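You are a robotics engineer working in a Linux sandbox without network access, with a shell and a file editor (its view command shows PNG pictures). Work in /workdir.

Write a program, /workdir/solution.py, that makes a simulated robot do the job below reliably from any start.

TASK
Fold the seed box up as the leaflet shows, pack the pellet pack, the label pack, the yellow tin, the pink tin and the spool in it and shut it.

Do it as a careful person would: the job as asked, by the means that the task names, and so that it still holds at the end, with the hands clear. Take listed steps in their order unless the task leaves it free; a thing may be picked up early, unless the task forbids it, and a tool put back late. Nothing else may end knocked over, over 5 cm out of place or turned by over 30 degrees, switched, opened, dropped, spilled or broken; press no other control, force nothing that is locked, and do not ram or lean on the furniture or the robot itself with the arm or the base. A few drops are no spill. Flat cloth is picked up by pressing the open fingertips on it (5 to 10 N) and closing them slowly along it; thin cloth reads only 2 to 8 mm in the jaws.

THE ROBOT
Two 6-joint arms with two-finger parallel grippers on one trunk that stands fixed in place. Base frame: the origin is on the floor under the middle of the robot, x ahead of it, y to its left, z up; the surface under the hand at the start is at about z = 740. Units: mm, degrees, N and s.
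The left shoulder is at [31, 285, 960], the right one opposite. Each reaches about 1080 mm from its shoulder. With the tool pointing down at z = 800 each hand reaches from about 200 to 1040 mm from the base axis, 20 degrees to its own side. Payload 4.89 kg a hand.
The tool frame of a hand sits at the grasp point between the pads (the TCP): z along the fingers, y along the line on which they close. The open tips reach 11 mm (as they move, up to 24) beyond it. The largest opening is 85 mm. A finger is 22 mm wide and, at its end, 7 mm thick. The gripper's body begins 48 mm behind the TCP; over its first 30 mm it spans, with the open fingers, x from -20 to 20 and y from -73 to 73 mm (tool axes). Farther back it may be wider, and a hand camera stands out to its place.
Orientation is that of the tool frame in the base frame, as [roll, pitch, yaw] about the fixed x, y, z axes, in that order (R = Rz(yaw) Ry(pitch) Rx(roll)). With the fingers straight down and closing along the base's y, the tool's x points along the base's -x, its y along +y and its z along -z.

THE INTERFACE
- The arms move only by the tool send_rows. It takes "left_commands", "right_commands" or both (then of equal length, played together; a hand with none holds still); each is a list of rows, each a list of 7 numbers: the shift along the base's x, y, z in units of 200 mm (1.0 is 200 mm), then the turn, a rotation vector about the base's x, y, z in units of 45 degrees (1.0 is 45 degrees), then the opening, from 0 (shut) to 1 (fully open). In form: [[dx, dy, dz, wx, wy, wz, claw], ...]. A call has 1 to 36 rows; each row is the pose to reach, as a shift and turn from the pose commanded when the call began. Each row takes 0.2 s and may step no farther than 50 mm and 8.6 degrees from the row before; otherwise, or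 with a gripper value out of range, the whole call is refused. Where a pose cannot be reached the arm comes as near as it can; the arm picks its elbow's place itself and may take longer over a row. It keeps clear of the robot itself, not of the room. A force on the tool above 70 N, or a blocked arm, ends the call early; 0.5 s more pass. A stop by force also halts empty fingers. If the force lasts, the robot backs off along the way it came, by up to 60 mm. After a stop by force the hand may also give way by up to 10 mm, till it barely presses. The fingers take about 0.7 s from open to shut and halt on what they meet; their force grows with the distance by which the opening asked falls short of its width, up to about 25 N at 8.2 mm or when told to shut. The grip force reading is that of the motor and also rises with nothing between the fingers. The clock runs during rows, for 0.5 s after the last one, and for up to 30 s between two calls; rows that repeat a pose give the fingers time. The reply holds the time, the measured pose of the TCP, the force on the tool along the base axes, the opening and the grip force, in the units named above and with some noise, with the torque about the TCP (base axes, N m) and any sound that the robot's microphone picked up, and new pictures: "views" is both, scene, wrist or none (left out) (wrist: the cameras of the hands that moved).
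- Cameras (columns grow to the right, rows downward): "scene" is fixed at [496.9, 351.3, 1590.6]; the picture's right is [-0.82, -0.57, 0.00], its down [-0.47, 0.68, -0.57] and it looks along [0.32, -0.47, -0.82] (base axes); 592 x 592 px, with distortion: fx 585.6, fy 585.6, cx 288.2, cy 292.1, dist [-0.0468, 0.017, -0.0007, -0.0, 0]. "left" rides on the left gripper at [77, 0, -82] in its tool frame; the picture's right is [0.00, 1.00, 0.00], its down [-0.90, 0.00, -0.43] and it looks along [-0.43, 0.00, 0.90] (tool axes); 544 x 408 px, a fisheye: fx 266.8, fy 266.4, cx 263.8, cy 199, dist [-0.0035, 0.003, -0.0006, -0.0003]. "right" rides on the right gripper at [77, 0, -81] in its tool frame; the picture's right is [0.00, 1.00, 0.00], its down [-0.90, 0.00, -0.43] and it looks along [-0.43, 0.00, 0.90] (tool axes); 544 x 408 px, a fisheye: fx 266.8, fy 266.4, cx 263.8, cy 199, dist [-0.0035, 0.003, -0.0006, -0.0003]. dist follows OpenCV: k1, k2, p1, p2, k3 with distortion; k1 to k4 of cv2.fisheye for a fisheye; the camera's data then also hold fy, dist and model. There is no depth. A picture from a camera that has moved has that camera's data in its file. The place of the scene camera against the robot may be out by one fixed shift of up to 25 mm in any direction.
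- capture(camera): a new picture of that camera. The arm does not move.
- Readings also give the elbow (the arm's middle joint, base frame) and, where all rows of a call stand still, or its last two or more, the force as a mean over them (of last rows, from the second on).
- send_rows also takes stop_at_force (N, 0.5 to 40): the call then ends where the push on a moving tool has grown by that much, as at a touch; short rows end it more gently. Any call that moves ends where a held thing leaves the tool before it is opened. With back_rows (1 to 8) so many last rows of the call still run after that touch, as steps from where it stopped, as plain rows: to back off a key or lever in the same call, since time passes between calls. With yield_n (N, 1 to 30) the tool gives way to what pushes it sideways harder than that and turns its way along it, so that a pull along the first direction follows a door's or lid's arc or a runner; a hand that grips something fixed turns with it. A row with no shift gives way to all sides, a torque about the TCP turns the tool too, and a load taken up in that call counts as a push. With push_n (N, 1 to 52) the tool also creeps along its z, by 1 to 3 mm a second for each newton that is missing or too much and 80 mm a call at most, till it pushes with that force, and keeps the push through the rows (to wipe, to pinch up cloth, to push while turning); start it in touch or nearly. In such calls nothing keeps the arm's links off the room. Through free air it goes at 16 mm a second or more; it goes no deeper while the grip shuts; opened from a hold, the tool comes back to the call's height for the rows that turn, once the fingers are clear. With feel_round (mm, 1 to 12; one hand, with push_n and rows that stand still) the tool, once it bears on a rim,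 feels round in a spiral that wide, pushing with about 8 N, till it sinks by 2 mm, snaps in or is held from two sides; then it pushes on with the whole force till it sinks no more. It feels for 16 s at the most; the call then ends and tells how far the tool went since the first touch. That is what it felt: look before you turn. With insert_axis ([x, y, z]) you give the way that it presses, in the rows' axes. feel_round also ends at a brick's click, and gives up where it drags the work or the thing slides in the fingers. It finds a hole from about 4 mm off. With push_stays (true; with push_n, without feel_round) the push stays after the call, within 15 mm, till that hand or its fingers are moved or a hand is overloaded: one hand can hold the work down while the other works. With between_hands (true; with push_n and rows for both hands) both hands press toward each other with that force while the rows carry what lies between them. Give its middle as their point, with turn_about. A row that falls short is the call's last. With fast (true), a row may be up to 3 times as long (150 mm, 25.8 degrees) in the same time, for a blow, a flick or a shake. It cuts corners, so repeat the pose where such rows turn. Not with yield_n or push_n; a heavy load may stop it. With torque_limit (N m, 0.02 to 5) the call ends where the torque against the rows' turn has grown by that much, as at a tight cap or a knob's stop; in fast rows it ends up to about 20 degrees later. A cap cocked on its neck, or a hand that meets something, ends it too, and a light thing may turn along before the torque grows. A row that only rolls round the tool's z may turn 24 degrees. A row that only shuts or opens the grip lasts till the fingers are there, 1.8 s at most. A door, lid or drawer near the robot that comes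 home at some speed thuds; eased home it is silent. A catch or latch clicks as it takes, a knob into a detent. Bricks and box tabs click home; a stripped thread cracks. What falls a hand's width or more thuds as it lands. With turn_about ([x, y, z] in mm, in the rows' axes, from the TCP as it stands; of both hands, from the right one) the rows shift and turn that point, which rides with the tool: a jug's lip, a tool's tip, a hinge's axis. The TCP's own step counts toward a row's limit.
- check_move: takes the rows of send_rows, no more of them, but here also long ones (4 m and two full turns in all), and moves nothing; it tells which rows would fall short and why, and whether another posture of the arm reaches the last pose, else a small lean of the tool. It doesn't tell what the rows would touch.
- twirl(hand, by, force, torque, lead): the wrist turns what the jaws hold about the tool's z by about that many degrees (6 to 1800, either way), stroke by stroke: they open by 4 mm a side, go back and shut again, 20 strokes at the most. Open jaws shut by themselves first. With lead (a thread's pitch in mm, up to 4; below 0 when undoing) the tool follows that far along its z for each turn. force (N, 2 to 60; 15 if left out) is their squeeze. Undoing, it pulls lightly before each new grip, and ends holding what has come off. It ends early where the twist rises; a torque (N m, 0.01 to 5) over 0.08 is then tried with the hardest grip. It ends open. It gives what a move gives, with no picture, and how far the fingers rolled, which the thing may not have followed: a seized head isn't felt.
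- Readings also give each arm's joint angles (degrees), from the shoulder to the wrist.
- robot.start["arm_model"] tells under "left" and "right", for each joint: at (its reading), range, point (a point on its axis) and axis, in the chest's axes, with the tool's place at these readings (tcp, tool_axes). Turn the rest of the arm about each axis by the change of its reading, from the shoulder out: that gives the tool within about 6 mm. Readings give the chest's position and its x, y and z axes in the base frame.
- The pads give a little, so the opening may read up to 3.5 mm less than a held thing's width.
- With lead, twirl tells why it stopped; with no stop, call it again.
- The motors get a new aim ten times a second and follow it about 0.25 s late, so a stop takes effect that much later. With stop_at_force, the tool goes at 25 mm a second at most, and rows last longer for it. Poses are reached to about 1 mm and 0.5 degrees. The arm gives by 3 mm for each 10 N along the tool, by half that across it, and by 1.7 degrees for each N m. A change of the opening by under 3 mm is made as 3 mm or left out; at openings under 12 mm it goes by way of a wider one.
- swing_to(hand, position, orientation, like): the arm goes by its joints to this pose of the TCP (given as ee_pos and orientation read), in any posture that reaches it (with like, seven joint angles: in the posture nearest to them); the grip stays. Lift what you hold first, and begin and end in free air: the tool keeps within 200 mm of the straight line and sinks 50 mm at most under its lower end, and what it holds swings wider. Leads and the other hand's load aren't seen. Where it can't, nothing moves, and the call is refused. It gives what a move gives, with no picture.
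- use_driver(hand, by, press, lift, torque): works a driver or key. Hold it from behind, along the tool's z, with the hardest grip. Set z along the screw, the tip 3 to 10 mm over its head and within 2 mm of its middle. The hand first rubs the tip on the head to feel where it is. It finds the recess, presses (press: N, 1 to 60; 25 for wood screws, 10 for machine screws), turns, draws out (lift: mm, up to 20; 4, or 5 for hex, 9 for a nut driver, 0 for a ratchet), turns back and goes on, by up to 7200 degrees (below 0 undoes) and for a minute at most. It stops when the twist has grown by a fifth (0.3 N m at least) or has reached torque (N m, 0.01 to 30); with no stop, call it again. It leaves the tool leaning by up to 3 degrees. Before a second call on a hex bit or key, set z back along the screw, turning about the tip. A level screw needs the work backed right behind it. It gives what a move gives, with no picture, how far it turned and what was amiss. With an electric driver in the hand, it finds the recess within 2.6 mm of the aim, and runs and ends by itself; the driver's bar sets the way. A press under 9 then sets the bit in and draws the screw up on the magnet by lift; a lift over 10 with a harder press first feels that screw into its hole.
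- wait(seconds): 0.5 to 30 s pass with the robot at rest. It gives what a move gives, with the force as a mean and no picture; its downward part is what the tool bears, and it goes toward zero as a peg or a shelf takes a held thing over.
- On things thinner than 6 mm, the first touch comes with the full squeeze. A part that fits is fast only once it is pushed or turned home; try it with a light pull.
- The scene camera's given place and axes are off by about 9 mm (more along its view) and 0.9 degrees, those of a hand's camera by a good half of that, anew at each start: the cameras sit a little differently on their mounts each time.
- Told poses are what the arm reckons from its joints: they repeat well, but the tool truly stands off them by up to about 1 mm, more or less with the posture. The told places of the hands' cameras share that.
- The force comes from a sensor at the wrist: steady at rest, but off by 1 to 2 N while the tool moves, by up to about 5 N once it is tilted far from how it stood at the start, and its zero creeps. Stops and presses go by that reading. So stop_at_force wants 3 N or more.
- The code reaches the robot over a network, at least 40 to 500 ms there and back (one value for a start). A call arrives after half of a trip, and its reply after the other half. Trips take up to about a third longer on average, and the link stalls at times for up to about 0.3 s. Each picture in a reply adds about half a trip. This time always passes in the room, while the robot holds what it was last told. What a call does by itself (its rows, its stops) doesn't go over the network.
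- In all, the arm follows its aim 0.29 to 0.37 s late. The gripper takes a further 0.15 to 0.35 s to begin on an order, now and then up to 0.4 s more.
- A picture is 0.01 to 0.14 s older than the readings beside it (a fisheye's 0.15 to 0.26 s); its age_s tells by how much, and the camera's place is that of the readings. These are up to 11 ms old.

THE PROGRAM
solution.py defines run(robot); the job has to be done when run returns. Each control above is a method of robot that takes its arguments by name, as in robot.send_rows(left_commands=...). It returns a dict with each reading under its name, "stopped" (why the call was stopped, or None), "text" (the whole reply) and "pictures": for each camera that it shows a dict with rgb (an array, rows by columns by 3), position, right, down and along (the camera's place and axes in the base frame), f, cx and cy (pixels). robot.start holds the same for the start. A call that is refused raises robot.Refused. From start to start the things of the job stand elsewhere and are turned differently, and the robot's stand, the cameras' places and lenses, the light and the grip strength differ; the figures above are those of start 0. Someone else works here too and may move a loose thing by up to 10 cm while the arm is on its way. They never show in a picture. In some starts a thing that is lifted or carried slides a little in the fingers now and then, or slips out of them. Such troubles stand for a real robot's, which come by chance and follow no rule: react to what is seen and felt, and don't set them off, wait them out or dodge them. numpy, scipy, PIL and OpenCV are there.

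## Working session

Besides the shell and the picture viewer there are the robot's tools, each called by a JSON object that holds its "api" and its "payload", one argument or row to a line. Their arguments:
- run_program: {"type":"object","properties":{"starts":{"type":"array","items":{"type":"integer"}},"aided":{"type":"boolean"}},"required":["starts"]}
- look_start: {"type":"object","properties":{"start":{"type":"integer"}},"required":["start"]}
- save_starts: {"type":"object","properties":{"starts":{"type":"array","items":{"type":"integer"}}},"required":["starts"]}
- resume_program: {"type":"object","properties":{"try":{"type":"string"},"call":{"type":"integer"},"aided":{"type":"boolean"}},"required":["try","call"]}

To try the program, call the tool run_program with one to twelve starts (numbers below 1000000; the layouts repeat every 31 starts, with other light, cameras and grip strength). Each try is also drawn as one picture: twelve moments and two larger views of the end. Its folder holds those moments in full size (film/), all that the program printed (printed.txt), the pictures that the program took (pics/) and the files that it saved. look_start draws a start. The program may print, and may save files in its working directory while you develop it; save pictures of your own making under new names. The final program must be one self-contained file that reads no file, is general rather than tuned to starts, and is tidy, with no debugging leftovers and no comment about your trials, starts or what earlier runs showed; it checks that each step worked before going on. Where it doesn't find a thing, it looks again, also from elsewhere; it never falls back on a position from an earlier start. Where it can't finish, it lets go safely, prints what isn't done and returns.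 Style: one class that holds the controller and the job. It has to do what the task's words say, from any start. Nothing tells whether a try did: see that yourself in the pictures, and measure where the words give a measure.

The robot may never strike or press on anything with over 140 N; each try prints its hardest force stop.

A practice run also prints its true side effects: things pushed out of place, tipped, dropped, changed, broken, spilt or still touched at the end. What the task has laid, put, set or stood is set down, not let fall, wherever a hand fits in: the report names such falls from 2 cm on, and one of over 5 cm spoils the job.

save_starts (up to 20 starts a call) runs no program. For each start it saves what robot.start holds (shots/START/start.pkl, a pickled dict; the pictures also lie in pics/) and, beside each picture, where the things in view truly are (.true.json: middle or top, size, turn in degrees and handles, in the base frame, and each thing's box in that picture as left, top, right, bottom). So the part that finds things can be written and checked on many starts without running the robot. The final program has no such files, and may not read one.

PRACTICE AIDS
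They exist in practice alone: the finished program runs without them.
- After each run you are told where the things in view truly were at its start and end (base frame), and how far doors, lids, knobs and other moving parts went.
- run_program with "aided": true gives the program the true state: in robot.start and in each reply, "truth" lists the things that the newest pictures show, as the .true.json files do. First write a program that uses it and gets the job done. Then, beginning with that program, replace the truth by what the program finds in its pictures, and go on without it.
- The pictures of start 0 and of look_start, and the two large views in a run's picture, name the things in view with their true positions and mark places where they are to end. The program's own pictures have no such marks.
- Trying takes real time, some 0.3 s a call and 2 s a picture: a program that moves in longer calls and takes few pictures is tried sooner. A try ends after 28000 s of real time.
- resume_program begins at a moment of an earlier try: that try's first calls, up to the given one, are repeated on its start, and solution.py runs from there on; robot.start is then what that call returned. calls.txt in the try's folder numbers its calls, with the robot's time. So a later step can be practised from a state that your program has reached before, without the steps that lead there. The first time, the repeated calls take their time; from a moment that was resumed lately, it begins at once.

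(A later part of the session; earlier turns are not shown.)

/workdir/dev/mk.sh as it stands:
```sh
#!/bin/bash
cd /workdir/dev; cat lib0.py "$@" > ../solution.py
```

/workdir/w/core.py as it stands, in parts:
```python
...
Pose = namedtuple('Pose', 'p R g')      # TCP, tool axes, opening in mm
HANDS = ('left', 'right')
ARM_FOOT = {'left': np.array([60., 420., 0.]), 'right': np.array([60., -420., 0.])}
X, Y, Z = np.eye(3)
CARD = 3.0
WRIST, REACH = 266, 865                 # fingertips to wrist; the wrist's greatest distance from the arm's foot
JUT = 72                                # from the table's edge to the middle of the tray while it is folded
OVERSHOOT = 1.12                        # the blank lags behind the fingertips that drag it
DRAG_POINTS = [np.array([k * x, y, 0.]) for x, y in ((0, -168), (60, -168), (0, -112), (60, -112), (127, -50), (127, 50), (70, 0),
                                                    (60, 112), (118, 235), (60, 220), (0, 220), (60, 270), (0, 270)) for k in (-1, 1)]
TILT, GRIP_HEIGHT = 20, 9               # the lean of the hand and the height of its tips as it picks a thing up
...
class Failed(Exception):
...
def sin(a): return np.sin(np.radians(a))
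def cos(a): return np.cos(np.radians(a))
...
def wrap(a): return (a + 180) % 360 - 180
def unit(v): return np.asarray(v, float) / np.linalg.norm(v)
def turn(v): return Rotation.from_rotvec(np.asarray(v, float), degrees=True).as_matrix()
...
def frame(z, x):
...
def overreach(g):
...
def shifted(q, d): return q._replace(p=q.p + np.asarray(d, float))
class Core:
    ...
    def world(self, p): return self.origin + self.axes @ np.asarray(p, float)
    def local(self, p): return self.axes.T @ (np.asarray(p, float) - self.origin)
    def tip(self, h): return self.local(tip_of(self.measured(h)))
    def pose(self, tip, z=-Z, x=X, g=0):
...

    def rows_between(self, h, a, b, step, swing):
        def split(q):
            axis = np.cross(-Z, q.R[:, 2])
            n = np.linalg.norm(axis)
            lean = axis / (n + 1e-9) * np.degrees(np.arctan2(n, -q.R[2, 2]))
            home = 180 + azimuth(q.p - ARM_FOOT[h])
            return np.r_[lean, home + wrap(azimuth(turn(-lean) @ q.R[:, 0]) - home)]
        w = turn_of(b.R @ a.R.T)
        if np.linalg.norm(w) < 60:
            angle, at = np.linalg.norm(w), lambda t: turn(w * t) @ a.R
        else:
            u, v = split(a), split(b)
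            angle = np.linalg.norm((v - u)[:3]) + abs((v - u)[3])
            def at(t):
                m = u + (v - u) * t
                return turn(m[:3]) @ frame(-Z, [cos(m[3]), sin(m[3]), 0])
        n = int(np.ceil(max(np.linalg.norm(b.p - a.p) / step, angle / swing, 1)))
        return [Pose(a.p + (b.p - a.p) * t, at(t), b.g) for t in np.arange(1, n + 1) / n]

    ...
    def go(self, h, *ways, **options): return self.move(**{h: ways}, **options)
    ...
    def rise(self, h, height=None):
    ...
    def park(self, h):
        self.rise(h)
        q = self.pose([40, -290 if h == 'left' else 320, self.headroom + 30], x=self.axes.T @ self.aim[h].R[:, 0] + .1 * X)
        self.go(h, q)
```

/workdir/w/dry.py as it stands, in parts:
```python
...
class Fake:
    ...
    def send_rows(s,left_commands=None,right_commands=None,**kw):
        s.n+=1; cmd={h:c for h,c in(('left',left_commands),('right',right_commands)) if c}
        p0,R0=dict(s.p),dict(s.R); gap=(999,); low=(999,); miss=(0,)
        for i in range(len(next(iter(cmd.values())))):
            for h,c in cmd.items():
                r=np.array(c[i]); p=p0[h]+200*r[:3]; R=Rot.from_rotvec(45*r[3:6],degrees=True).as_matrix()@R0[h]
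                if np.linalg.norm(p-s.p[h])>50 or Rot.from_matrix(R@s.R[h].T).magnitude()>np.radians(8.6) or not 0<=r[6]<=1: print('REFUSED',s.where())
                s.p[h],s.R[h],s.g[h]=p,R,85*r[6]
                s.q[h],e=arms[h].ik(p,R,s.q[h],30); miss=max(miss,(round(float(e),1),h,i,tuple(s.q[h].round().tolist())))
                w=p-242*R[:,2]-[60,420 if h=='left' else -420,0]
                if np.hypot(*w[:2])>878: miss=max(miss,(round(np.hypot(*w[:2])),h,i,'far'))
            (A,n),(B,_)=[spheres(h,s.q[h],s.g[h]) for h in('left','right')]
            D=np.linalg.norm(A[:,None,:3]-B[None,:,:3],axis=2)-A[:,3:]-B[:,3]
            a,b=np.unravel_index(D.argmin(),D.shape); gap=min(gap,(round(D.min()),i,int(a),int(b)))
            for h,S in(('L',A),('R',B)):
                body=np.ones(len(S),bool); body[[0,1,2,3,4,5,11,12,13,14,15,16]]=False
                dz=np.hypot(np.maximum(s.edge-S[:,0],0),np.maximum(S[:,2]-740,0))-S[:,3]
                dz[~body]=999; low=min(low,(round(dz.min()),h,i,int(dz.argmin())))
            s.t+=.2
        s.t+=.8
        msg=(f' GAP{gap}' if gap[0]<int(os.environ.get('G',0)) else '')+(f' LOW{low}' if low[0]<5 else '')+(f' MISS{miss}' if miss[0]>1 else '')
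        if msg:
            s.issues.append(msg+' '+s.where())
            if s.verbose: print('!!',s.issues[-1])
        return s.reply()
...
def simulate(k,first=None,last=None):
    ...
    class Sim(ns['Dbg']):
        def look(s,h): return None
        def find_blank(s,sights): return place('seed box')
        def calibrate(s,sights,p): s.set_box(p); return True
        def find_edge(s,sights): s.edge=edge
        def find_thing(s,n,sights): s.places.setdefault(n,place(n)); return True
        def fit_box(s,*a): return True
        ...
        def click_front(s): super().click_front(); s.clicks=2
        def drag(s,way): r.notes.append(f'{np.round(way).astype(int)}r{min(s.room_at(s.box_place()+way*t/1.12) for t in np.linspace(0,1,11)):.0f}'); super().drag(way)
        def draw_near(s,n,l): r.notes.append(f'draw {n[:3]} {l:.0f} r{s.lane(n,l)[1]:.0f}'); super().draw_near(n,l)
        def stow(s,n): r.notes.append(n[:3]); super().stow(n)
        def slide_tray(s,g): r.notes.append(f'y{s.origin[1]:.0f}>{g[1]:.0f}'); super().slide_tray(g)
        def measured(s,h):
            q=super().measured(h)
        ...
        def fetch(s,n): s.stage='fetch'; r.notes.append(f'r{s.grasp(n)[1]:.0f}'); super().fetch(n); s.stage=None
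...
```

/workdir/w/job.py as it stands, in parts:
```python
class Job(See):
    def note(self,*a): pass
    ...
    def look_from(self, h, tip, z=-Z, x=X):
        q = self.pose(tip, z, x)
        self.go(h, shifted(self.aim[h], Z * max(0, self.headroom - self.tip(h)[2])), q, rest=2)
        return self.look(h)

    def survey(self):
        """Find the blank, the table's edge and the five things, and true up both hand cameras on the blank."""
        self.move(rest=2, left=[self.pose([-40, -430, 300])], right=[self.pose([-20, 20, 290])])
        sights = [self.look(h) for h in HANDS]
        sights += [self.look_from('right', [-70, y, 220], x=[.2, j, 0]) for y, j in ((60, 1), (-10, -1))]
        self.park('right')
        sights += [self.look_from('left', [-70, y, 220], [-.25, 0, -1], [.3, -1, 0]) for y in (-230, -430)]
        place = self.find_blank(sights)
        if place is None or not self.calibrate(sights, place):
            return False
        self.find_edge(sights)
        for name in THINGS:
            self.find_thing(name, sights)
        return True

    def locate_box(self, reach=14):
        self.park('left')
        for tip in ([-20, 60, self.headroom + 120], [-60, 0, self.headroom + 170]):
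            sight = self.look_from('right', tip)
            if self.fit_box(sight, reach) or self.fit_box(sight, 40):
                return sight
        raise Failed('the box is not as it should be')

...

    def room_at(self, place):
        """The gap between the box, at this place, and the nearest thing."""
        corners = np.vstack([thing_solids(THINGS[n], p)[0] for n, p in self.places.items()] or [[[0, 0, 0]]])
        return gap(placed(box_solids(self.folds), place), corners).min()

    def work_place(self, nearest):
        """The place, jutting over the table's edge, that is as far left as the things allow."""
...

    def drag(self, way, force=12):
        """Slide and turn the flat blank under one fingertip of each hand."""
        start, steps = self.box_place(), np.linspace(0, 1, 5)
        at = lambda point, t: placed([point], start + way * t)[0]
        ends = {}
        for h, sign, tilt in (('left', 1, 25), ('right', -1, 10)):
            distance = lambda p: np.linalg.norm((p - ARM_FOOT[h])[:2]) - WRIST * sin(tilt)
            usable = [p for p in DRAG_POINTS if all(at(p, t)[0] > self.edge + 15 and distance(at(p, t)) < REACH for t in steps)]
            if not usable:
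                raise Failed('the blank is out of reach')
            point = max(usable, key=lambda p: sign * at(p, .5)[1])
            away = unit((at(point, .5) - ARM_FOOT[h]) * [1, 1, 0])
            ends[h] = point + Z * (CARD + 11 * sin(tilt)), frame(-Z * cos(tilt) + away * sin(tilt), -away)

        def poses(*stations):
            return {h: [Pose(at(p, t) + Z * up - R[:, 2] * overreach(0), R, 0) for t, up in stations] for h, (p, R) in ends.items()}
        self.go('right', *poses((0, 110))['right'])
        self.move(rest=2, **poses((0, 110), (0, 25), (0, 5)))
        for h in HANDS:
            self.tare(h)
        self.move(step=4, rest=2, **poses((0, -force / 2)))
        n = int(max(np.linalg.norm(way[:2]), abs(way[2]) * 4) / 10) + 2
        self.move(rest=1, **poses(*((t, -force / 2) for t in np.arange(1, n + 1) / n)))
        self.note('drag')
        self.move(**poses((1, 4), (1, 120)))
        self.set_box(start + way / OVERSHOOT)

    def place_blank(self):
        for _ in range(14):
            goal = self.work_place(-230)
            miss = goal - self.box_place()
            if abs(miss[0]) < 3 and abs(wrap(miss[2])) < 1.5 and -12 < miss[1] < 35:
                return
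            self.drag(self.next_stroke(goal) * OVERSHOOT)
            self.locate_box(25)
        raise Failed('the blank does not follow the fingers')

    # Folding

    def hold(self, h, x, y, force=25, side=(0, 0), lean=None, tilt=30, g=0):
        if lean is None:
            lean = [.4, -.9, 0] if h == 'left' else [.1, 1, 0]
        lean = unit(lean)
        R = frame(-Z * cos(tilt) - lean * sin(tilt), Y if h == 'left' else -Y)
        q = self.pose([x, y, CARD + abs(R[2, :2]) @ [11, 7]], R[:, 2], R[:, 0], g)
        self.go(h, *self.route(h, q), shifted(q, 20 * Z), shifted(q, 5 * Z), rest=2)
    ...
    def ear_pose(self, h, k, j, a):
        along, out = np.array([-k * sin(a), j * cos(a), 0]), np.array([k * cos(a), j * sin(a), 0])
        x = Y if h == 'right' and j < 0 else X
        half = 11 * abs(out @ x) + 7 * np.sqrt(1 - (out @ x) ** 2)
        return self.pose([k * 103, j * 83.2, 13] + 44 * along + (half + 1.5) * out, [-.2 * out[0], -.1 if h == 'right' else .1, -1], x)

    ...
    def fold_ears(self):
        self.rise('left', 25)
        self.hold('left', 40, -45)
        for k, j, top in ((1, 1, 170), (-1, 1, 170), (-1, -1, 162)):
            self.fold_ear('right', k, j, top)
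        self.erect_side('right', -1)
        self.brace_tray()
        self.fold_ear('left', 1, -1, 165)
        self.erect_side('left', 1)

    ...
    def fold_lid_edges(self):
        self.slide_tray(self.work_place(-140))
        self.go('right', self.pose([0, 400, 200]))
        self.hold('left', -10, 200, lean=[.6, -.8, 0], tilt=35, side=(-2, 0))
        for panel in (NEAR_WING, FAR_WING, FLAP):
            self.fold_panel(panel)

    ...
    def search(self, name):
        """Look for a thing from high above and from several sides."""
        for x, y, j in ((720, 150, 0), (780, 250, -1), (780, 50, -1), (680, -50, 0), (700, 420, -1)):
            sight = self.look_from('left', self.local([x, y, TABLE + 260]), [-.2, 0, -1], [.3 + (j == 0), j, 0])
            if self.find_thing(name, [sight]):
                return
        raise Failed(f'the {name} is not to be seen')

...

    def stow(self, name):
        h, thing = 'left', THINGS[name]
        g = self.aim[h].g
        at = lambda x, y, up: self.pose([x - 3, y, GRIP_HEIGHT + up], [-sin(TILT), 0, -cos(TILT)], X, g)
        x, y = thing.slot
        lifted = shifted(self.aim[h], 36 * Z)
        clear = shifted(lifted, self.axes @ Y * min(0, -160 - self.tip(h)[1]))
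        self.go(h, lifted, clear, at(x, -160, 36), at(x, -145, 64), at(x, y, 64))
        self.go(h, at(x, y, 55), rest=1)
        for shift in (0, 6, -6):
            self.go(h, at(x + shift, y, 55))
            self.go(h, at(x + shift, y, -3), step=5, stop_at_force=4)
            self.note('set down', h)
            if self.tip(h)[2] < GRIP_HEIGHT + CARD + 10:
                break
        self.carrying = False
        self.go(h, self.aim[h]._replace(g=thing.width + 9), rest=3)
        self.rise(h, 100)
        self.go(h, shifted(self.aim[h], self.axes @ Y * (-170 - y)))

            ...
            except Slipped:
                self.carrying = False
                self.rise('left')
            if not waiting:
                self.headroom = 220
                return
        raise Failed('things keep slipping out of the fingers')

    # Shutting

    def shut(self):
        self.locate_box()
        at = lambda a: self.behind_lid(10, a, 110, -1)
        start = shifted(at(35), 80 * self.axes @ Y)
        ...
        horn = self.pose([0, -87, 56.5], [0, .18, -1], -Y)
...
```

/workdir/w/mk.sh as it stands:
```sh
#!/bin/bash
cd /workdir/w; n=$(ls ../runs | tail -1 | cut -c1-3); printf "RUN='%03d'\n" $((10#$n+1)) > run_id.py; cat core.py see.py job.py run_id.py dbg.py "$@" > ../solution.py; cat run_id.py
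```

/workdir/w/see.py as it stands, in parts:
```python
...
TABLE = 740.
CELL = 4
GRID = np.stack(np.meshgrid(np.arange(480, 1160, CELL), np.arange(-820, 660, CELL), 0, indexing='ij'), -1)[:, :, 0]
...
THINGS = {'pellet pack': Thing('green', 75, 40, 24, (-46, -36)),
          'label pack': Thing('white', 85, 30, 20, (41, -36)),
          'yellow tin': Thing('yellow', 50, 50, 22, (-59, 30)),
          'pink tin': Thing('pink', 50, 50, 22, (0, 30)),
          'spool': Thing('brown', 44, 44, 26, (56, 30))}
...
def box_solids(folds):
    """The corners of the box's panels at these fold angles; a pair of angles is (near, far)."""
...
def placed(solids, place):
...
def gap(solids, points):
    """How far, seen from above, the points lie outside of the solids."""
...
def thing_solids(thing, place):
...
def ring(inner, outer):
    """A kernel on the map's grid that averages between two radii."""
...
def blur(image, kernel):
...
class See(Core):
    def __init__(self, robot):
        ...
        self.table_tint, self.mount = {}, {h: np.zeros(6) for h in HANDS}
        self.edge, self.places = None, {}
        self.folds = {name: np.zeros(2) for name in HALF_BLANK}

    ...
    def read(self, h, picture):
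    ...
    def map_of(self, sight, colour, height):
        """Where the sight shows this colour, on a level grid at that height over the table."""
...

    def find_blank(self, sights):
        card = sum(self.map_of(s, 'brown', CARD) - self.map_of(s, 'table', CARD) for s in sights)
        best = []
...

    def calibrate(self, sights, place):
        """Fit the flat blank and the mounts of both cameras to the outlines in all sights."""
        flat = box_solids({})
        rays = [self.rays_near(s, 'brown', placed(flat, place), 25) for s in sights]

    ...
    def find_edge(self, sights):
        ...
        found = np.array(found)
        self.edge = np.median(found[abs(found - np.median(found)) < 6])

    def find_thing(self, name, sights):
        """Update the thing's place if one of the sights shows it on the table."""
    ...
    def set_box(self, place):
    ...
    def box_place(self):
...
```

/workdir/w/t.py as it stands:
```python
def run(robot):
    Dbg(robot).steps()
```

View /workdir/m0.png

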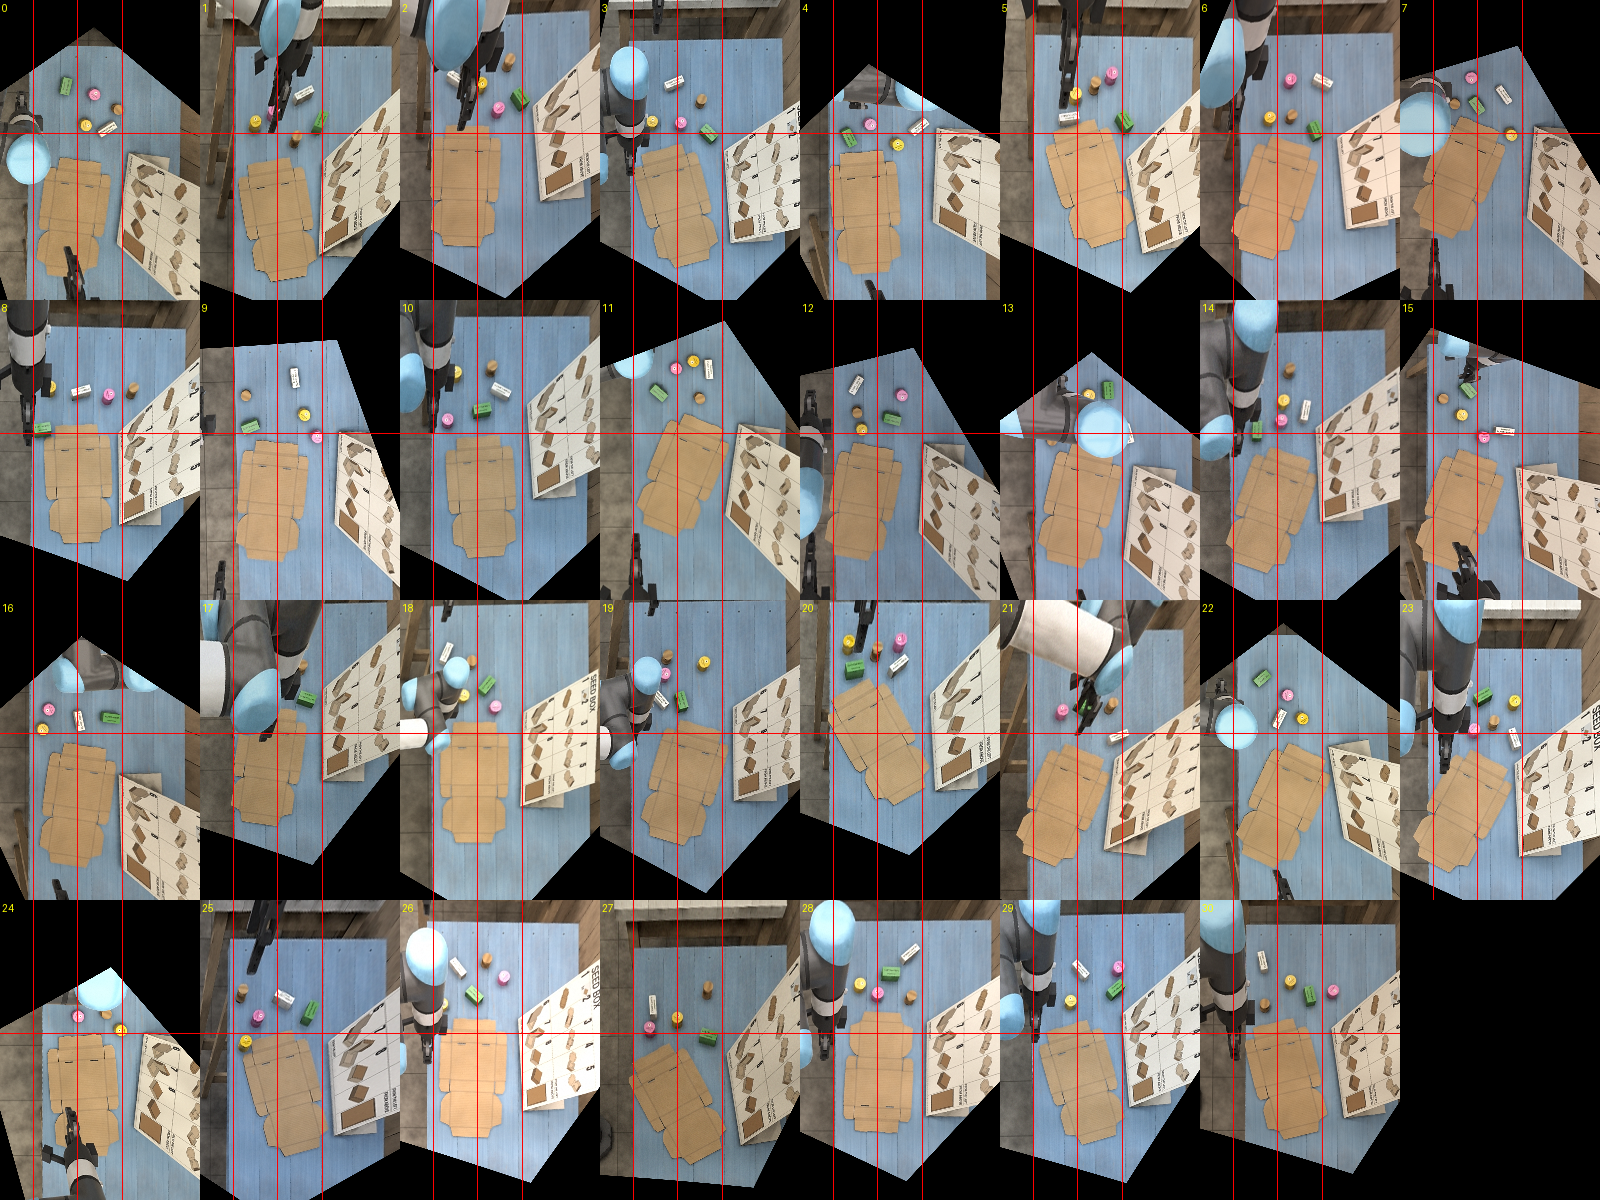

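```bash
cd /workdir && ls runs/030_start9 | head; cat runs/030_start9/printed.txt | head -40 | cut -c1-220; grep -n "hold('left'" runs/030_start9/*.py 2>/dev/null | head
```

```text
calls.txt
film
film.png
pics
printed.txt
solution.py
state loaded
     LFE=-9 LS=85 RBE=-12 RFE=-12 RS=86 ('box', [666.0, -280.0, 742.0], 179.0, 0)
     LFE=-9 LS=85 RBE=168 RFE=-12 RS=80 ('box', [666.0, -280.0, 741.0], 179.0, 0)
     LFE=-9 LS=85 RBE=91 RFE=-12 RS=80 ('box', [666.0, -280.0, 741.0], 179.0, 0)
     LBE=167 LS=80 RBE=91 RFE=-12 RS=80 ('box', [666.0, -280.0, 741.0], 179.0, 0)
     LBE=90 LS=80 RBE=91 RFE=-12 RS=80 ('box', [666.0, -280.0, 741.0], 179.0, 0)
     LBE=90 LFE=162 LS=79 RBE=91 RFE=-12 RS=80 ('box', [666.0, -280.0, 741.0], 179.0, 0)
     LFE=88 LS=79 RBE=91 RFE=-12 RS=80 ('box', [666.0, -280.0, 741.0], 179.0, 0)
     LBE=90 LFE=88 LS=92 RBE=91 RFE=-12 RS=80 ('box', [663.0, -280.0, 742.0], 179.0, 0)
     LFE=88 LS=85 RBE=91 RFE=-12 RS=80 ('box', [663.0, -280.0, 741.0], 179.0, 0)
     LFE=88 LS=85 RBE=91 RFE=-12 RS=80 ('box', [663.0, -280.0, 741.0], 179.0, 0)
     LBE=90 LFE=88 LS=85 RBE=91 RFE=160 RS=81 ('box', [663.0, -280.0, 741.0], 179.0, 0)
     LBE=90 LFE=88 LS=85 RBE=91 RFE=86 RS=81 ('box', [663.0, -280.0, 741.0], 179.0, 0)
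     LBE=90 LFE=87 LS=85 RBE=91 RFE=86 RS=92 ('box', [666.0, -280.0, 741.0], 179.0, 0)
     LBE=90 LFE=87 LS=85 RBE=91 RFE=86 RS=86 ('box', [666.0, -280.0, 741.0], 179.0, 0)
     LBE=90 LFE=87 LS=85 RBE=91 RFE=86 RS=86 ('box', [666.0, -280.0, 741.0], 179.0, 0)
#84 under t=233 | L [  93.4 -121.8  -19. ] e[ 0.4  0.5 -0.7] F[2.2 0.  0. ] g0.0
     FW=91 LBE=90 LS=85 RBE=91 RFE=93 RS=86 WT=2 ('box', [669.0, -282.0, 741.0], 177.0, 0)
#85 hooked t=239 | L [  82.2 -100.6   37.1] e[ 0.1 -1.6 -1.1] F[ 3.4 -7.2 -1.9] g0.0
     FW=48 IW=0 LBE=90 LFE=88 LS=85 RBE=91 RFE=86 RS=86 ('box', [669.0, -282.0, 741.0], 177.0, 0)
     FW=60 IW=1 LBE=90 LS=85 RBE=91 RFE=86 RS=86 WT=1 ('box', [669.0, -282.0, 741.0], 177.0, 0)
#88 (-145, 78) t=248 | L [  39.7 -144.7   77.3] e[-0.2  0.3 -0.7] F[ 0.4 -0.7 -0.6] g0.0
     FW=77 IW=2 LBE=90 LS=85 RBE=91 RFE=88 RS=85 WT=3 ('box', [669.0, -282.0, 741.0], 177.0, 0)
#89 (-115, 90) t=250 | L [  39.8 -115.    89.7] e[-0.1 -0.  -0.3] F[ 0.  -0.9  0. ] g0.0
     FW=87 IW=3 LBE=90 LS=85 RBE=91 RFE=89 RS=85 WT=4 ('box', [669.0, -282.0, 741.0], 177.0, 0)
#90 0 t=252 | L [ 39.6 -94.8  93.9] e[-0.3  0.3 -0.7] F[ 0.1 -1.4 -0.6] g0.0
     FW=90 IW=7 LBE=90 LS=85 RBE=91 RFE=90 RS=85 WT=9 ('box', [669.0, -282.0, 741.0], 177.0, 0)
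#91 20 t=253 | L [ 40.  -80.9  92.4] e[ 0.  -0.2 -0.2] F[-1.  -2.6  0.1] g0.0
     FW=91 IW=13 LBE=90 LS=85 RBE=91 RFE=97 RS=85 WT=20 ('box', [669.0, -282.0, 741.0], 177.0, 0)
#92 40 t=255 | L [ 40.  -68.6  87.3] e[ 0.1 -0.9  1.6] F[ 0.  -3.4  3.5] g0.0
     FW=91 IW=13 LBE=90 LS=85 RBE=91 RFE=97 RS=85 WT=42 ('box', [669.0, -282.0, 741.0], 177.0, 0)
#93 60 t=257 | L [ 39.8 -57.3  76.8] e[-0.1  0.6  1.9] F[ 0.7 -1.5  4.5] g0.0
     FW=91 IW=13 LBE=90 LS=85 RBE=91 RFE=95 RS=85 WT=59 ('box', [669.0, -282.0, 741.0], 177.0, 0)
#94 75 t=258 | L [ 39.8 -52.4  67.9] e[-0.2  1.   2.9] F[-0.5  0.4  6.1] g0.0
     FW=90 IW=13 LBE=90 LS=87 RBE=91 RFE=97 RS=87 WT=78 ('box', [669.0, -282.0, 741.0], 177.0, 0)
#95 90 t=260 | L [ 39.7 -50.2  57.3] e[-0.2  1.3  3.1] F[-0.3  1.1  5.5] g0.0
     FW=52 IW=2 LBE=90 LS=85 RBE=91 RFE=86 RS=86 WT=39 ('box', [669.0, -282.0, 741.0], 177.0, 0)
     FW=54 IW=2 LBE=90 LS=85 RBE=91 RFE=86 RS=86 WT=39 ('box', [669.0, -282.0, 741.0], 177.0, 0)
#98 (-125, 70, 37, 25) t=268 | L [  54.8 -141.2   61.3] e[-0.2  0.5 -0.9] F[ 0.2 -0.8 -0. ] g36.7
     FW=72 IW=2 LBE=90 LS=85 RBE=91 RFE=87 RS=86 WT=40 ('box', [669.0, -282.0, 741.0], 177.0, 0)
346:    s.hold('left',40,-45)
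```

```bash
cd /workdir/w && python - <<'E'
c=open('core.py').read()
c=c.replace('''    def rows_between(self''','''    def square_pose(self, tip, z=-Z, x=X):
        """A pose in the axes that the box would have if it were turned square to the table's edge."""
        axes = turn(180 * Z)
        R = axes @ frame(z, x)
        return Pose(self.world(MIDDLE) + axes @ (tip - MIDDLE) - R[:, 2] * overreach(0), R, 0)

    def rows_between(self''')
c=c.replace("""q = self.pose([40, -290 if h == 'left' else 320, self.headroom + 30], x=self.axes.T @ self.aim[h].R[:, 0] + .1 * X)
        self.go(h, q)""","""self.go(h, self.square_pose([40, -290 if h == 'left' else 320, self.headroom + 30], x=-self.aim[h].R[:, 0] - .1 * X * 0))""")
c=c.replace("x=-self.aim[h].R[:, 0] - .1 * X * 0","x=.1 * X - self.aim[h].R[:, 0]")
c=c.replace("CARD = 3.0\n","CARD = 3.0\nMIDDLE = 73 * Y                         # of the flat blank, in the box's axes\n")
open('core.py','w').write(c)

s=open('see.py').read()
a=s.index("    def find_blank(self"); b=s.index("    def calibrate(")
s=s[:a]+'''    def find_box(self, sights, yaws=range(0, 360, 4)):
        """Set the box's place roughly, by sliding its ground plan over the map of the card."""
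        card = np.clip(sum(self.map_of(s, 'brown', CARD) - self.map_of(s, 'table', CARD) for s in sights), -1, 1)
        best, solids = [], box_solids(self.folds)
        for yaw in yaws:
            shape = np.zeros((181, 181), np.float32)
            for solid in placed(solids, (0, 0, yaw)):
                cv2.fillConvexPoly(shape, cv2.convexHull(np.int32(np.round(solid[:, 1::-1] / CELL + 90))), 1)
            score = blur(card, shape / shape.sum())
            best.append((score.max(), *GRID.reshape(-1, 3)[score.argmax(), :2], yaw))
        score, *place = max(best)
        if score > .5:
            self.set_box(place)
        return score > .5

'''+s[b:]
s=s.replace("def calibrate(self, sights, place):","def calibrate(self, sights):").replace("        flat = box_solids({})\n","        flat, place = box_solids({}), self.box_place()\n")
s=s.replace("self.edge, self.places = None, {}","self.edge, self.bare, self.places = None, None, {}")
s=s.replace("""        self.edge = np.median(found[abs(found - np.median(found)) < 6])
""","""        self.edge = np.median(found[abs(found - np.median(found)) < 6])
        self.bare = np.max([self.map_of(sight, 'table', 0) for sight in sights], 0)
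""")
open('see.py','w').write(s)

j=open('job.py').read()
j=j.replace("q = self.pose(tip, z, x)\n        self.go(h, shifted(self.aim[h]","q = self.square_pose(tip, z, x)\n        self.go(h, shifted(self.aim[h]")
j=j.replace("""        place = self.find_blank(sights)
        if place is None or not self.calibrate(sights, place):""","""        if not (self.find_box(sights) and self.calibrate(sights)):""")
j=j.replace("""if self.fit_box(sight, reach) or self.fit_box(sight, 40):""","""if self.fit_box(sight, reach) or self.fit_box(sight, 40) or self.find_box([sight]) and self.fit_box(sight, 30):""")
a=j.index("    def room_at(self"); b=j.index("    def drag(self")
j=j[:a]+'''    def room_at(self, name, place):
        """The gap between a thing and the box at this place."""
        return gap(placed(box_solids(self.folds), place), thing_solids(THINGS[name], self.places[name])[0]).min()

    def next_stroke(self, goal):
        now = self.box_place()
        spin = wrap(goal[2] - now[2])
        if abs(spin) > 50:
            pivot = np.array([self.edge + 95, goal[1] - 120, 0])
            yaw = now[2] + np.clip(spin, -45, 45) * (np.linalg.norm((self.world(MIDDLE) - pivot)[:2]) < 40)
            goal = np.r_[(pivot - turn(Z * yaw) @ MIDDLE)[:2], yaw]
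        return np.r_[goal[:2] - now[:2], wrap(goal[2] - now[2])]

    def drag_point(self, h, way):
        """The point of the blank that stays on the table and in reach all the way and lies farthest to the hand's side."""
        def usable(point):
            track = np.vstack([placed([point], self.box_place() + way * t) for t in np.linspace(0, 1, 5)])
            reach = np.linalg.norm((track - ARM_FOOT[h])[:, :2], axis=1).max() - WRIST * sin(DRAG_TILT[h])
            return track[:, 0].min() > self.edge + 15 and reach < REACH
        side = lambda point: placed([point], self.box_place() + way / 2)[0][1] * ARM_FOOT[h][1]
        return max(filter(usable, DRAG_POINTS), key=side, default=None)

'''+j[b:]
a=j.index("        start, steps = self.box_place()"); b=j.index("        def poses(*stations)")
j=j[:a]+'''        for way in (way, way * .6, way * .3):
            points = {h: self.drag_point(h, way) for h in HANDS}
            if all(p is not None for p in points.values()):
                break
        else:
            raise Failed('the blank is out of reach')
        start, ends = self.box_place(), {}
        at = lambda point, t: placed([point], start + way * t)[0]
        for h, tilt in DRAG_TILT.items():
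            away = unit((at(points[h], .5) - ARM_FOOT[h]) * [1, 1, 0])
            ends[h] = points[h] + Z * (CARD + 11 * sin(tilt)), frame(-Z * cos(tilt) + away * sin(tilt), -away)

'''+j[b:]
a=j.index("    def place_blank(self"); b=j.index("    # Folding")
j=j[:a]+'''    def set_aside(self, name):
        """Put a thing down on bare table, left of where the box is folded."""
        h, spots = 'left', GRID.reshape(-1, 3)
        self.park('right')
        self.fetch(name)
        start = self.places.pop(name)
        free = (blur(self.bare, ring(0, 70)).ravel() > .97) & (spots[:, 1] > 70) & (np.linalg.norm(spots - ARM_FOOT[h], axis=1) < REACH)
        for place in self.places.values():
            free &= np.linalg.norm(spots[:, :2] - place[:2], axis=1) > 110
        if not free.any():
            raise Failed(f'there is no room to set the {name} aside')
        spot = min(spots[free, :2], key=lambda s: np.linalg.norm(s - start[:2]))
        held, way = self.aim[h], np.r_[spot - start[:2], 0]
        if self.carry(shifted(held, 36 * Z), shifted(held, way + 36 * Z), shifted(held, way + 10 * Z)):
            self.go(h, shifted(held, way - 4 * Z), step=4, stop_at_force=4)
            self.let_go(name)
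            self.places[name] = start + way

    def place_blank(self):
        goal = np.array([self.edge + JUT, FOLD_AT, 180])
        for _ in range(16):
            way = self.next_stroke(goal)
            sweep = lambda n: min(self.room_at(n, self.box_place() + way * t) for t in np.linspace(.1, 1.1, 11))
            blocking = [n for n in self.places if self.room_at(n, goal) < 25 or sweep(n) < 3]
            if blocking:
                self.set_aside(blocking[0])
            elif abs(way[0]) < 3 and abs(way[1]) < 15 and abs(wrap(self.box_place()[2] - 180)) < 1.5:
                return
            else:
                self.drag(way * OVERSHOOT)
            self.locate_box(25)
        raise Failed('the blank does not follow the fingers')

'''+j[b:]
j=j.replace("self.hold('left', 40, -45)","self.hold('left', 40, -62)")
j=j.replace("self.slide_tray(self.work_place(-140))","self.slide_tray([self.edge + JUT, PACK_AT, 180])")
a=j.index("    def stow(self"); b=j.index("    # Shutting")
j=j[:a]+'''    def carry(self, *ways):
        """Move the left hand with what it holds; False if that slips out."""
        self.carrying = True
        try:
            self.go('left', *ways, rest=1)
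            return True
        except Slipped:
            self.rise('left')
            return False
        finally:
            self.carrying = False

    def let_go(self, name):
        self.go('left', self.aim['left']._replace(g=THINGS[name].width + 9), rest=3)
        self.rise('left', 100)

    def stow(self, name):
        h = 'left'
        g = self.aim[h].g
        at = lambda x, y, up: self.pose([x - 3, y, GRIP_HEIGHT + up], [-sin(TILT), 0, -cos(TILT)], X, g)
        x, y = THINGS[name].slot
        lifted = shifted(self.aim[h], 36 * Z)
        clear = shifted(lifted, self.axes @ Y * min(0, -160 - self.tip(h)[1]))
        if not self.carry(lifted, clear, at(x, -160, 36), at(x, -145, 64), at(x, y, 64)):
            return False
        for shift in (0, 6, -6):
            self.go(h, at(x + shift, y, 55))
            self.go(h, at(x + shift, y, -3), step=5, stop_at_force=4)
            self.note('set down', h)
            if self.tip(h)[2] < GRIP_HEIGHT + CARD + 10:
                break
        self.let_go(name)
        self.go(h, shifted(self.aim[h], self.axes @ Y * (-170 - y)))
        return True

    def pack(self):
        self.park('right')
        self.headroom, waiting = 110, list(THINGS)
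        for _ in range(len(THINGS) + 6):
            for name in waiting:
                if name not in self.places:
                    self.search(name)
            nearest = min(waiting, key=lambda n: np.linalg.norm(self.places[n][:2] - ARM_FOOT['left'][:2]))
            name = next(filter(self.easy, waiting), nearest)
            self.fetch(name)
            del self.places[name]
            if self.stow(name):
                waiting.remove(name)
            if not waiting:
                self.headroom = 220
                return
        raise Failed('things keep slipping out of the fingers')

'''+j[b:]
j=j.replace("sight = self.look_from('left', self.local([x, y, TABLE + 260]), [-.2, 0, -1], [.3 + (j == 0), j, 0])\n            if self.find_thing(name, [sight]):",
"R = frame([.2, 0, -1], [-.3 - (j == 0), -j, 0])\n            self.rise('left')\n            self.go('left', Pose(np.array([x, y, TABLE + 280]), R, 85), rest=2)\n            if self.find_thing(name, [self.look('left')]):")
open('job.py','w').write(j)
c=open('core.py').read()
c=c.replace("OVERSHOOT =","FOLD_AT, PACK_AT = -230, -140           # the tray's y while its walls are folded, and after that\nDRAG_TILT = {'left': 25, 'right': 10}\nOVERSHOOT =",1)
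open('core.py','w').write(c)
d=open('dry.py').read()
d=d.replace("def find_blank(s,sights): return place('seed box')","def find_box(s,sights): s.set_box(place('seed box')); return True")
d=d.replace("def calibrate(s,sights,p): s.set_box(p); return True","def calibrate(s,sights): return True")
d=d.replace("def find_edge(s,sights): s.edge=edge","def find_edge(s,sights): G=ns['GRID']; s.edge=edge; s.bare=np.float32((G[...,0]>edge)&(G[...,1]<400)&(G[...,0]<edge+400))")
d=d.replace("""r.notes.append(f'{np.round(way).astype(int)}r{min(s.room_at(s.box_place()+way*t/1.12) for t in np.linspace(0,1,11)):.0f}'); super().drag(way)""","""r.notes.append(f'{np.round(way).astype(int)}'); super().drag(way)
        def set_aside(s,n): super().set_aside(n); r.notes.append(f'ASIDE {n[:3]} {s.places[n][:2]}')""")
d=d.replace("r.notes.append(n[:3]); super().stow(n)","r.notes.append(n[:3]); return super().stow(n)")
d=d.replace("""        def slide_tray(s,g): r.notes.append(f'y{s.origin[1]:.0f}>{g[1]:.0f}'); super().slide_tray(g)\n""","")
open('dry.py','w').write(d)
E
./mk.sh t.py; export OMP_NUM_THREADS=1; N=12 timeout 560 python dry.py L 2>&1 | cut -c1-200
```

```text
RUN='037'
0: 237 calls 738s [-158   84    8] r15 pel r15 yel r15 draw lab 80 r15 lab r15 pin r15 draw spo 45 r15 spo
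    !! GAP(-4, 14, 9, 20) fold_ear(right,-1,-1,162,-35):709 < fold_ears():724
    !! GAP(-4, 5, 9, 20) fold_ear(right,-1,-1,162,-35):710 < fold_ears():724
1: 232 calls 717s [-122   83  -11] r15 draw pel 141 r15 pel r15 lab r15 yel r15 pin r15 spo
    !! GAP(-4, 14, 9, 20) fold_ear(right,-1,-1,162,-35):709 < fold_ears():724
    !! GAP(-4, 5, 9, 20) fold_ear(right,-1,-1,162,-35):710 < fold_ears():724
2: 232 calls 714s [-86 -59   3] r15 draw pel 62 r15 pel r15 lab r15 yel r15 pin r15 spo
    !! GAP(-4, 14, 9, 20) fold_ear(right,-1,-1,162,-35):709 < fold_ears():724
    !! GAP(-4, 5, 9, 20) fold_ear(right,-1,-1,162,-35):710 < fold_ears():724
3: 232 calls 713s [-133   -2  -16] r15 draw pel 53 r15 pel r15 lab r15 yel r15 pin r15 spo
    !! GAP(-4, 14, 9, 20) fold_ear(right,-1,-1,162,-35):709 < fold_ears():724
    !! GAP(-4, 5, 9, 20) fold_ear(right,-1,-1,162,-35):710 < fold_ears():724
4: 245 calls 741s r15 ASIDE pel [656.  72.] [-92  55  -4] r15 pel r15 draw lab 125 r15 lab r15 yel r15 pin r15 spo
    !! GAP(-4, 14, 9, 20) fold_ear(right,-1,-1,162,-35):709 < fold_ears():724
    !! GAP(-4, 5, 9, 20) fold_ear(right,-1,-1,162,-35):710 < fold_ears():724
5: 232 calls 715s [-180  -71  -20] r15 draw pel 95 r15 pel r15 lab r15 yel r15 pin r15 spo
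    !! GAP(-4, 14, 9, 20) fold_ear(right,-1,-1,162,-35):709 < fold_ears():724
    !! GAP(-4, 5, 9, 20) fold_ear(right,-1,-1,162,-35):710 < fold_ears():724
6: 237 calls 729s [-106  -12   20] r15 draw pel 102 r15 pel r15 draw lab 44 r15 lab r15 yel r15 pin r15 spo
    !! MISS(878, 'right', 23, 'far') fold_ear(right,-1,-1,162,-35):708 < fold_ears():724
    !! GAP(-4, 14, 9, 20) MISS(879, 'right', 1, 'far') fold_ear(right,-1,-1,162,-35):709 < fold_ears():724
    !! GAP(-4, 5, 9, 20) fold_ear(right,-1,-1,162,-35):710 < fold_ears():724
7: 232 calls 714s [-85 -65  25] r15 pel r15 lab r15 draw yel 70 r15 yel r15 pin r15 spo
    !! GAP(-4, 14, 9, 20) fold_ear(right,-1,-1,162,-35):709 < fold_ears():724
    !! GAP(-4, 5, 9, 20) fold_ear(right,-1,-1,162,-35):710 < fold_ears():724
8: 245 calls 739s r15 ASIDE pel [652.  72.] [-157 -100   -3] r15 pel r15 lab r15 yel r15 pin r15 draw spo 76 r15 spo
    !! GAP(-4, 14, 9, 20) fold_ear(right,-1,-1,162,-35):709 < fold_ears():724
    !! GAP(-4, 5, 9, 20) fold_ear(right,-1,-1,162,-35):710 < fold_ears():724
9: 232 calls 714s [-101   17    8] r15 pel r15 lab r15 yel r15 draw pin 70 r15 pin r15 spo
    !! GAP(-4, 14, 9, 20) fold_ear(right,-1,-1,162,-35):709 < fold_ears():724
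    !! GAP(-4, 5, 9, 20) fold_ear(right,-1,-1,162,-35):710 < fold_ears():724
10: 227 calls 701s [-167  -12   -4] r15 pel r15 lab r15 yel r15 pin r15 spo
    !! GAP(-4, 14, 9, 20) fold_ear(right,-1,-1,162,-35):709 < fold_ears():724
    !! GAP(-4, 5, 9, 20) fold_ear(right,-1,-1,162,-35):710 < fold_ears():724
11: 232 calls 720s [-206 -109   25] r15 pel r15 draw lab 37 r15 lab r15 yel r15 pin r15 spo
    !! GAP(-4, 14, 9, 20) fold_ear(right,-1,-1,162,-35):709 < fold_ears():724
    !! GAP(-4, 5, 9, 20) fold_ear(right,-1,-1,162,-35):710 < fold_ears():724
12: 240 calls 721s r15 ASIDE yel [788. 132.] [-81  66  13] r15 pel r15 lab r15 yel r15 pin r15 spo
    !! GAP(-4, 14, 9, 20) fold_ear(right,-1,-1,162,-35):709 < fold_ears():724
    !! GAP(-4, 5, 9, 20) fold_ear(right,-1,-1,162,-35):710 < fold_ears():724
13: 245 calls 739s r15 ASIDE spo [656.  72.] [-153   20   16] r15 pel r15 draw lab 131 r15 lab r15 yel r15 pin r15 spo
    !! GAP(-4, 14, 9, 20) fold_ear(right,-1,-1,162,-35):709 < fold_ears():724
    !! GAP(-4, 5, 9, 20) fold_ear(right,-1,-1,162,-35):710 < fold_ears():724
14: 245 calls 742s r15 ASIDE pel [704.  72.] [-143   39   24] r15 pel r15 yel r15 draw lab 76 r15 lab r15 pin r15 spo
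    !! GAP(-4, 14, 9, 20) fold_ear(right,-1,-1,162,-35):709 < fold_ears():724
    !! GAP(-4, 5, 9, 20) fold_ear(right,-1,-1,162,-35):710 < fold_ears():724
15: 232 calls 714s [-105   68   21] r15 pel r15 draw lab 46 r15 lab r15 yel r15 pin r15 spo
    !! GAP(-4, 14, 9, 20) fold_ear(right,-1,-1,162,-35):709 < fold_ears():724
    !! GAP(-4, 5, 9, 20) fold_ear(right,-1,-1,162,-35):710 < fold_ears():724
16: 227 calls 703s [-166    3    9] r15 pel r15 lab r15 yel r15 pin r15 spo
    !! GAP(-4, 14, 9, 20) fold_ear(right,-1,-1,162,-35):709 < fold_ears():724
    !! GAP(-4, 5, 9, 20) fold_ear(right,-1,-1,162,-35):710 < fold_ears():724
17: 227 calls 705s [-100 -183   10] r15 pel r15 lab r15 yel r15 pin r15 spo
    !! GAP(-4, 14, 9, 20) fold_ear(right,-1,-1,162,-35):709 < fold_ears():724
    !! GAP(-4, 5, 9, 20) fold_ear(right,-1,-1,162,-35):710 < fold_ears():724
18: 227 calls 701s [-128  -81    1] r15 pel r15 lab r15 yel r15 pin r15 spo
    !! GAP(-4, 14, 9, 20) fold_ear(right,-1,-1,162,-35):709 < fold_ears():724
    !! GAP(-4, 5, 9, 20) fold_ear(right,-1,-1,162,-35):710 < fold_ears():724
19: 227 calls 708s [-205 -104   19] r15 pel r15 lab r15 yel r15 pin r15 spo
    !! GAP(-4, 14, 9, 20) fold_ear(right,-1,-1,162,-35):709 < fold_ears():724
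    !! GAP(-4, 5, 9, 20) fold_ear(right,-1,-1,162,-35):710 < fold_ears():724
20: 227 calls 708s [-124 -271  -34] r15 pel r15 lab r15 yel r15 pin r15 spo
    !! GAP(-4, 14, 9, 20) fold_ear(right,-1,-1,162,-35):709 < fold_ears():724
    !! GAP(-4, 5, 9, 20) fold_ear(right,-1,-1,162,-35):710 < fold_ears():724
21: 232 calls 719s [-111   -2   26] r15 pel r15 draw lab 112 r15 lab r15 yel r15 pin r15 spo
    !! GAP(-4, 14, 9, 20) fold_ear(right,-1,-1,162,-35):709 < fold_ears():724
    !! GAP(-4, 5, 9, 20) fold_ear(right,-1,-1,162,-35):710 < fold_ears():724
22: 235 calls 716s [-178   25   29] [-71  10  12] r15 pel r15 lab r15 yel r15 pin r15 spo
    !! MISS(878, 'right', 23, 'far') fold_ear(right,-1,-1,162,-35):708 < fold_ears():724
    !! GAP(-4, 14, 9, 20) MISS(879, 'right', 1, 'far') fold_ear(right,-1,-1,162,-35):709 < fold_ears():724
    !! GAP(-4, 5, 9, 20) fold_ear(right,-1,-1,162,-35):710 < fold_ears():724
23: 232 calls 715s [-127   43   31] r15 pel r15 draw lab 115 r15 lab r15 yel r15 pin r15 spo
    !! GAP(-4, 14, 9, 20) fold_ear(right,-1,-1,162,-35):709 < fold_ears():724
    !! GAP(-4, 5, 9, 20) fold_ear(right,-1,-1,162,-35):710 < fold_ears():724
24: 237 calls 730s [-121  -32   -4] r15 draw pel 31 r15 pel r15 lab r15 draw yel 80 r15 yel r15 pin r15 spo
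    !! MISS(878, 'right', 23, 'far') fold_ear(right,-1,-1,162,-35):708 < fold_ears():724
    !! GAP(-4, 14, 9, 20) MISS(879, 'right', 1, 'far') fold_ear(right,-1,-1,162,-35):709 < fold_ears():724
    !! GAP(-4, 5, 9, 20) fold_ear(right,-1,-1,162,-35):710 < fold_ears():724
25: 245 calls 740s r15 ASIDE yel [736. 196.] [-185  -21  -18] r15 draw pel 115 r15 pel r15 lab r15 yel r15 pin r15 spo
    !! GAP(-4, 14, 9, 20) fold_ear(right,-1,-1,162,-35):709 < fold_ears():724
    !! GAP(-4, 5, 9, 20) fold_ear(right,-1,-1,162,-35):710 < fold_ears():724
26: 227 calls 705s [-156 -110    2] r15 pel r15 lab r15 yel r15 pin r15 spo
    !! GAP(-4, 14, 9, 20) fold_ear(right,-1,-1,162,-35):709 < fold_ears():724
    !! GAP(-4, 5, 9, 20) fold_ear(right,-1,-1,162,-35):710 < fold_ears():724
27: 232 calls 718s [-113   22  -31] r15 draw pel 53 r15 pel r15 lab r15 yel r15 pin r15 spo
    !! GAP(-4, 14, 9, 20) fold_ear(right,-1,-1,162,-35):709 < fold_ears():724
    !! GAP(-4, 5, 9, 20) fold_ear(right,-1,-1,162,-35):710 < fold_ears():724
28: 267 calls 798s [-114 -196    0] [-56  27 -50] [-21  59 -50] [  2  60 -50] [ 50  38 -50] [ -5  55 -17] r15 pel r15 lab r15 yel r15 pin r15 spo
    !! GAP(-4, 14, 9, 20) fold_ear(right,-1,-1,162,-35):709 < fold_ears():724
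    !! GAP(-4, 5, 9, 20) fold_ear(right,-1,-1,162,-35):710 < fold_ears():724
29: 232 calls 718s [-153  -64  -17] r15 draw pel 62 r15 pel r15 lab r15 yel r15 pin r15 spo
    !! GAP(-4, 14, 9, 20) fold_ear(right,-1,-1,162,-35):709 < fold_ears():724
    !! GAP(-4, 5, 9, 20) fold_ear(right,-1,-1,162,-35):710 < fold_ears():724
30: 232 calls 722s [-112 -142  -16] r15 pel r15 lab r15 yel r15 draw pin 73 r15 pin r15 spo
    !! MISS(878, 'right', 23, 'far') fold_ear(right,-1,-1,162,-35):708 < fold_ears():724
    !! GAP(-4, 14, 9, 20) MISS(879, 'right', 1, 'far') fold_ear(right,-1,-1,162,-35):709 < fold_ears():724
    !! GAP(-4, 5, 9, 20) fold_ear(right,-1,-1,162,-35):710 < fold_ears():724
```

```bash
cd /workdir/w && sed -i "s/os.environ.get('G',0)/os.environ.get('G',-5)/" dry.py && sed -i "s/\[-.2 \* out\[0\], -.1 if h == 'right' else .1, -1\], x)/[-.2 * max(out[0], -.5 if j < 0 else -1), -.1 if h == 'right' else .1, -1], x)/" job.py && printf "def run(robot):\n    Dbg(robot).steps(None,'place_blank')\n" > t1.py && ./mk.sh t.py && OMP_NUM_THREADS=1 python dry.py L 24 | cut -c1-200; ./mk.sh t1.py
```

```text
RUN='037'
24: 237 calls 730s [-121  -32   -4] r15 draw pel 31 r15 pel r15 lab r15 draw yel 80 r15 yel r15 pin r15 spo
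RUN='037'
```

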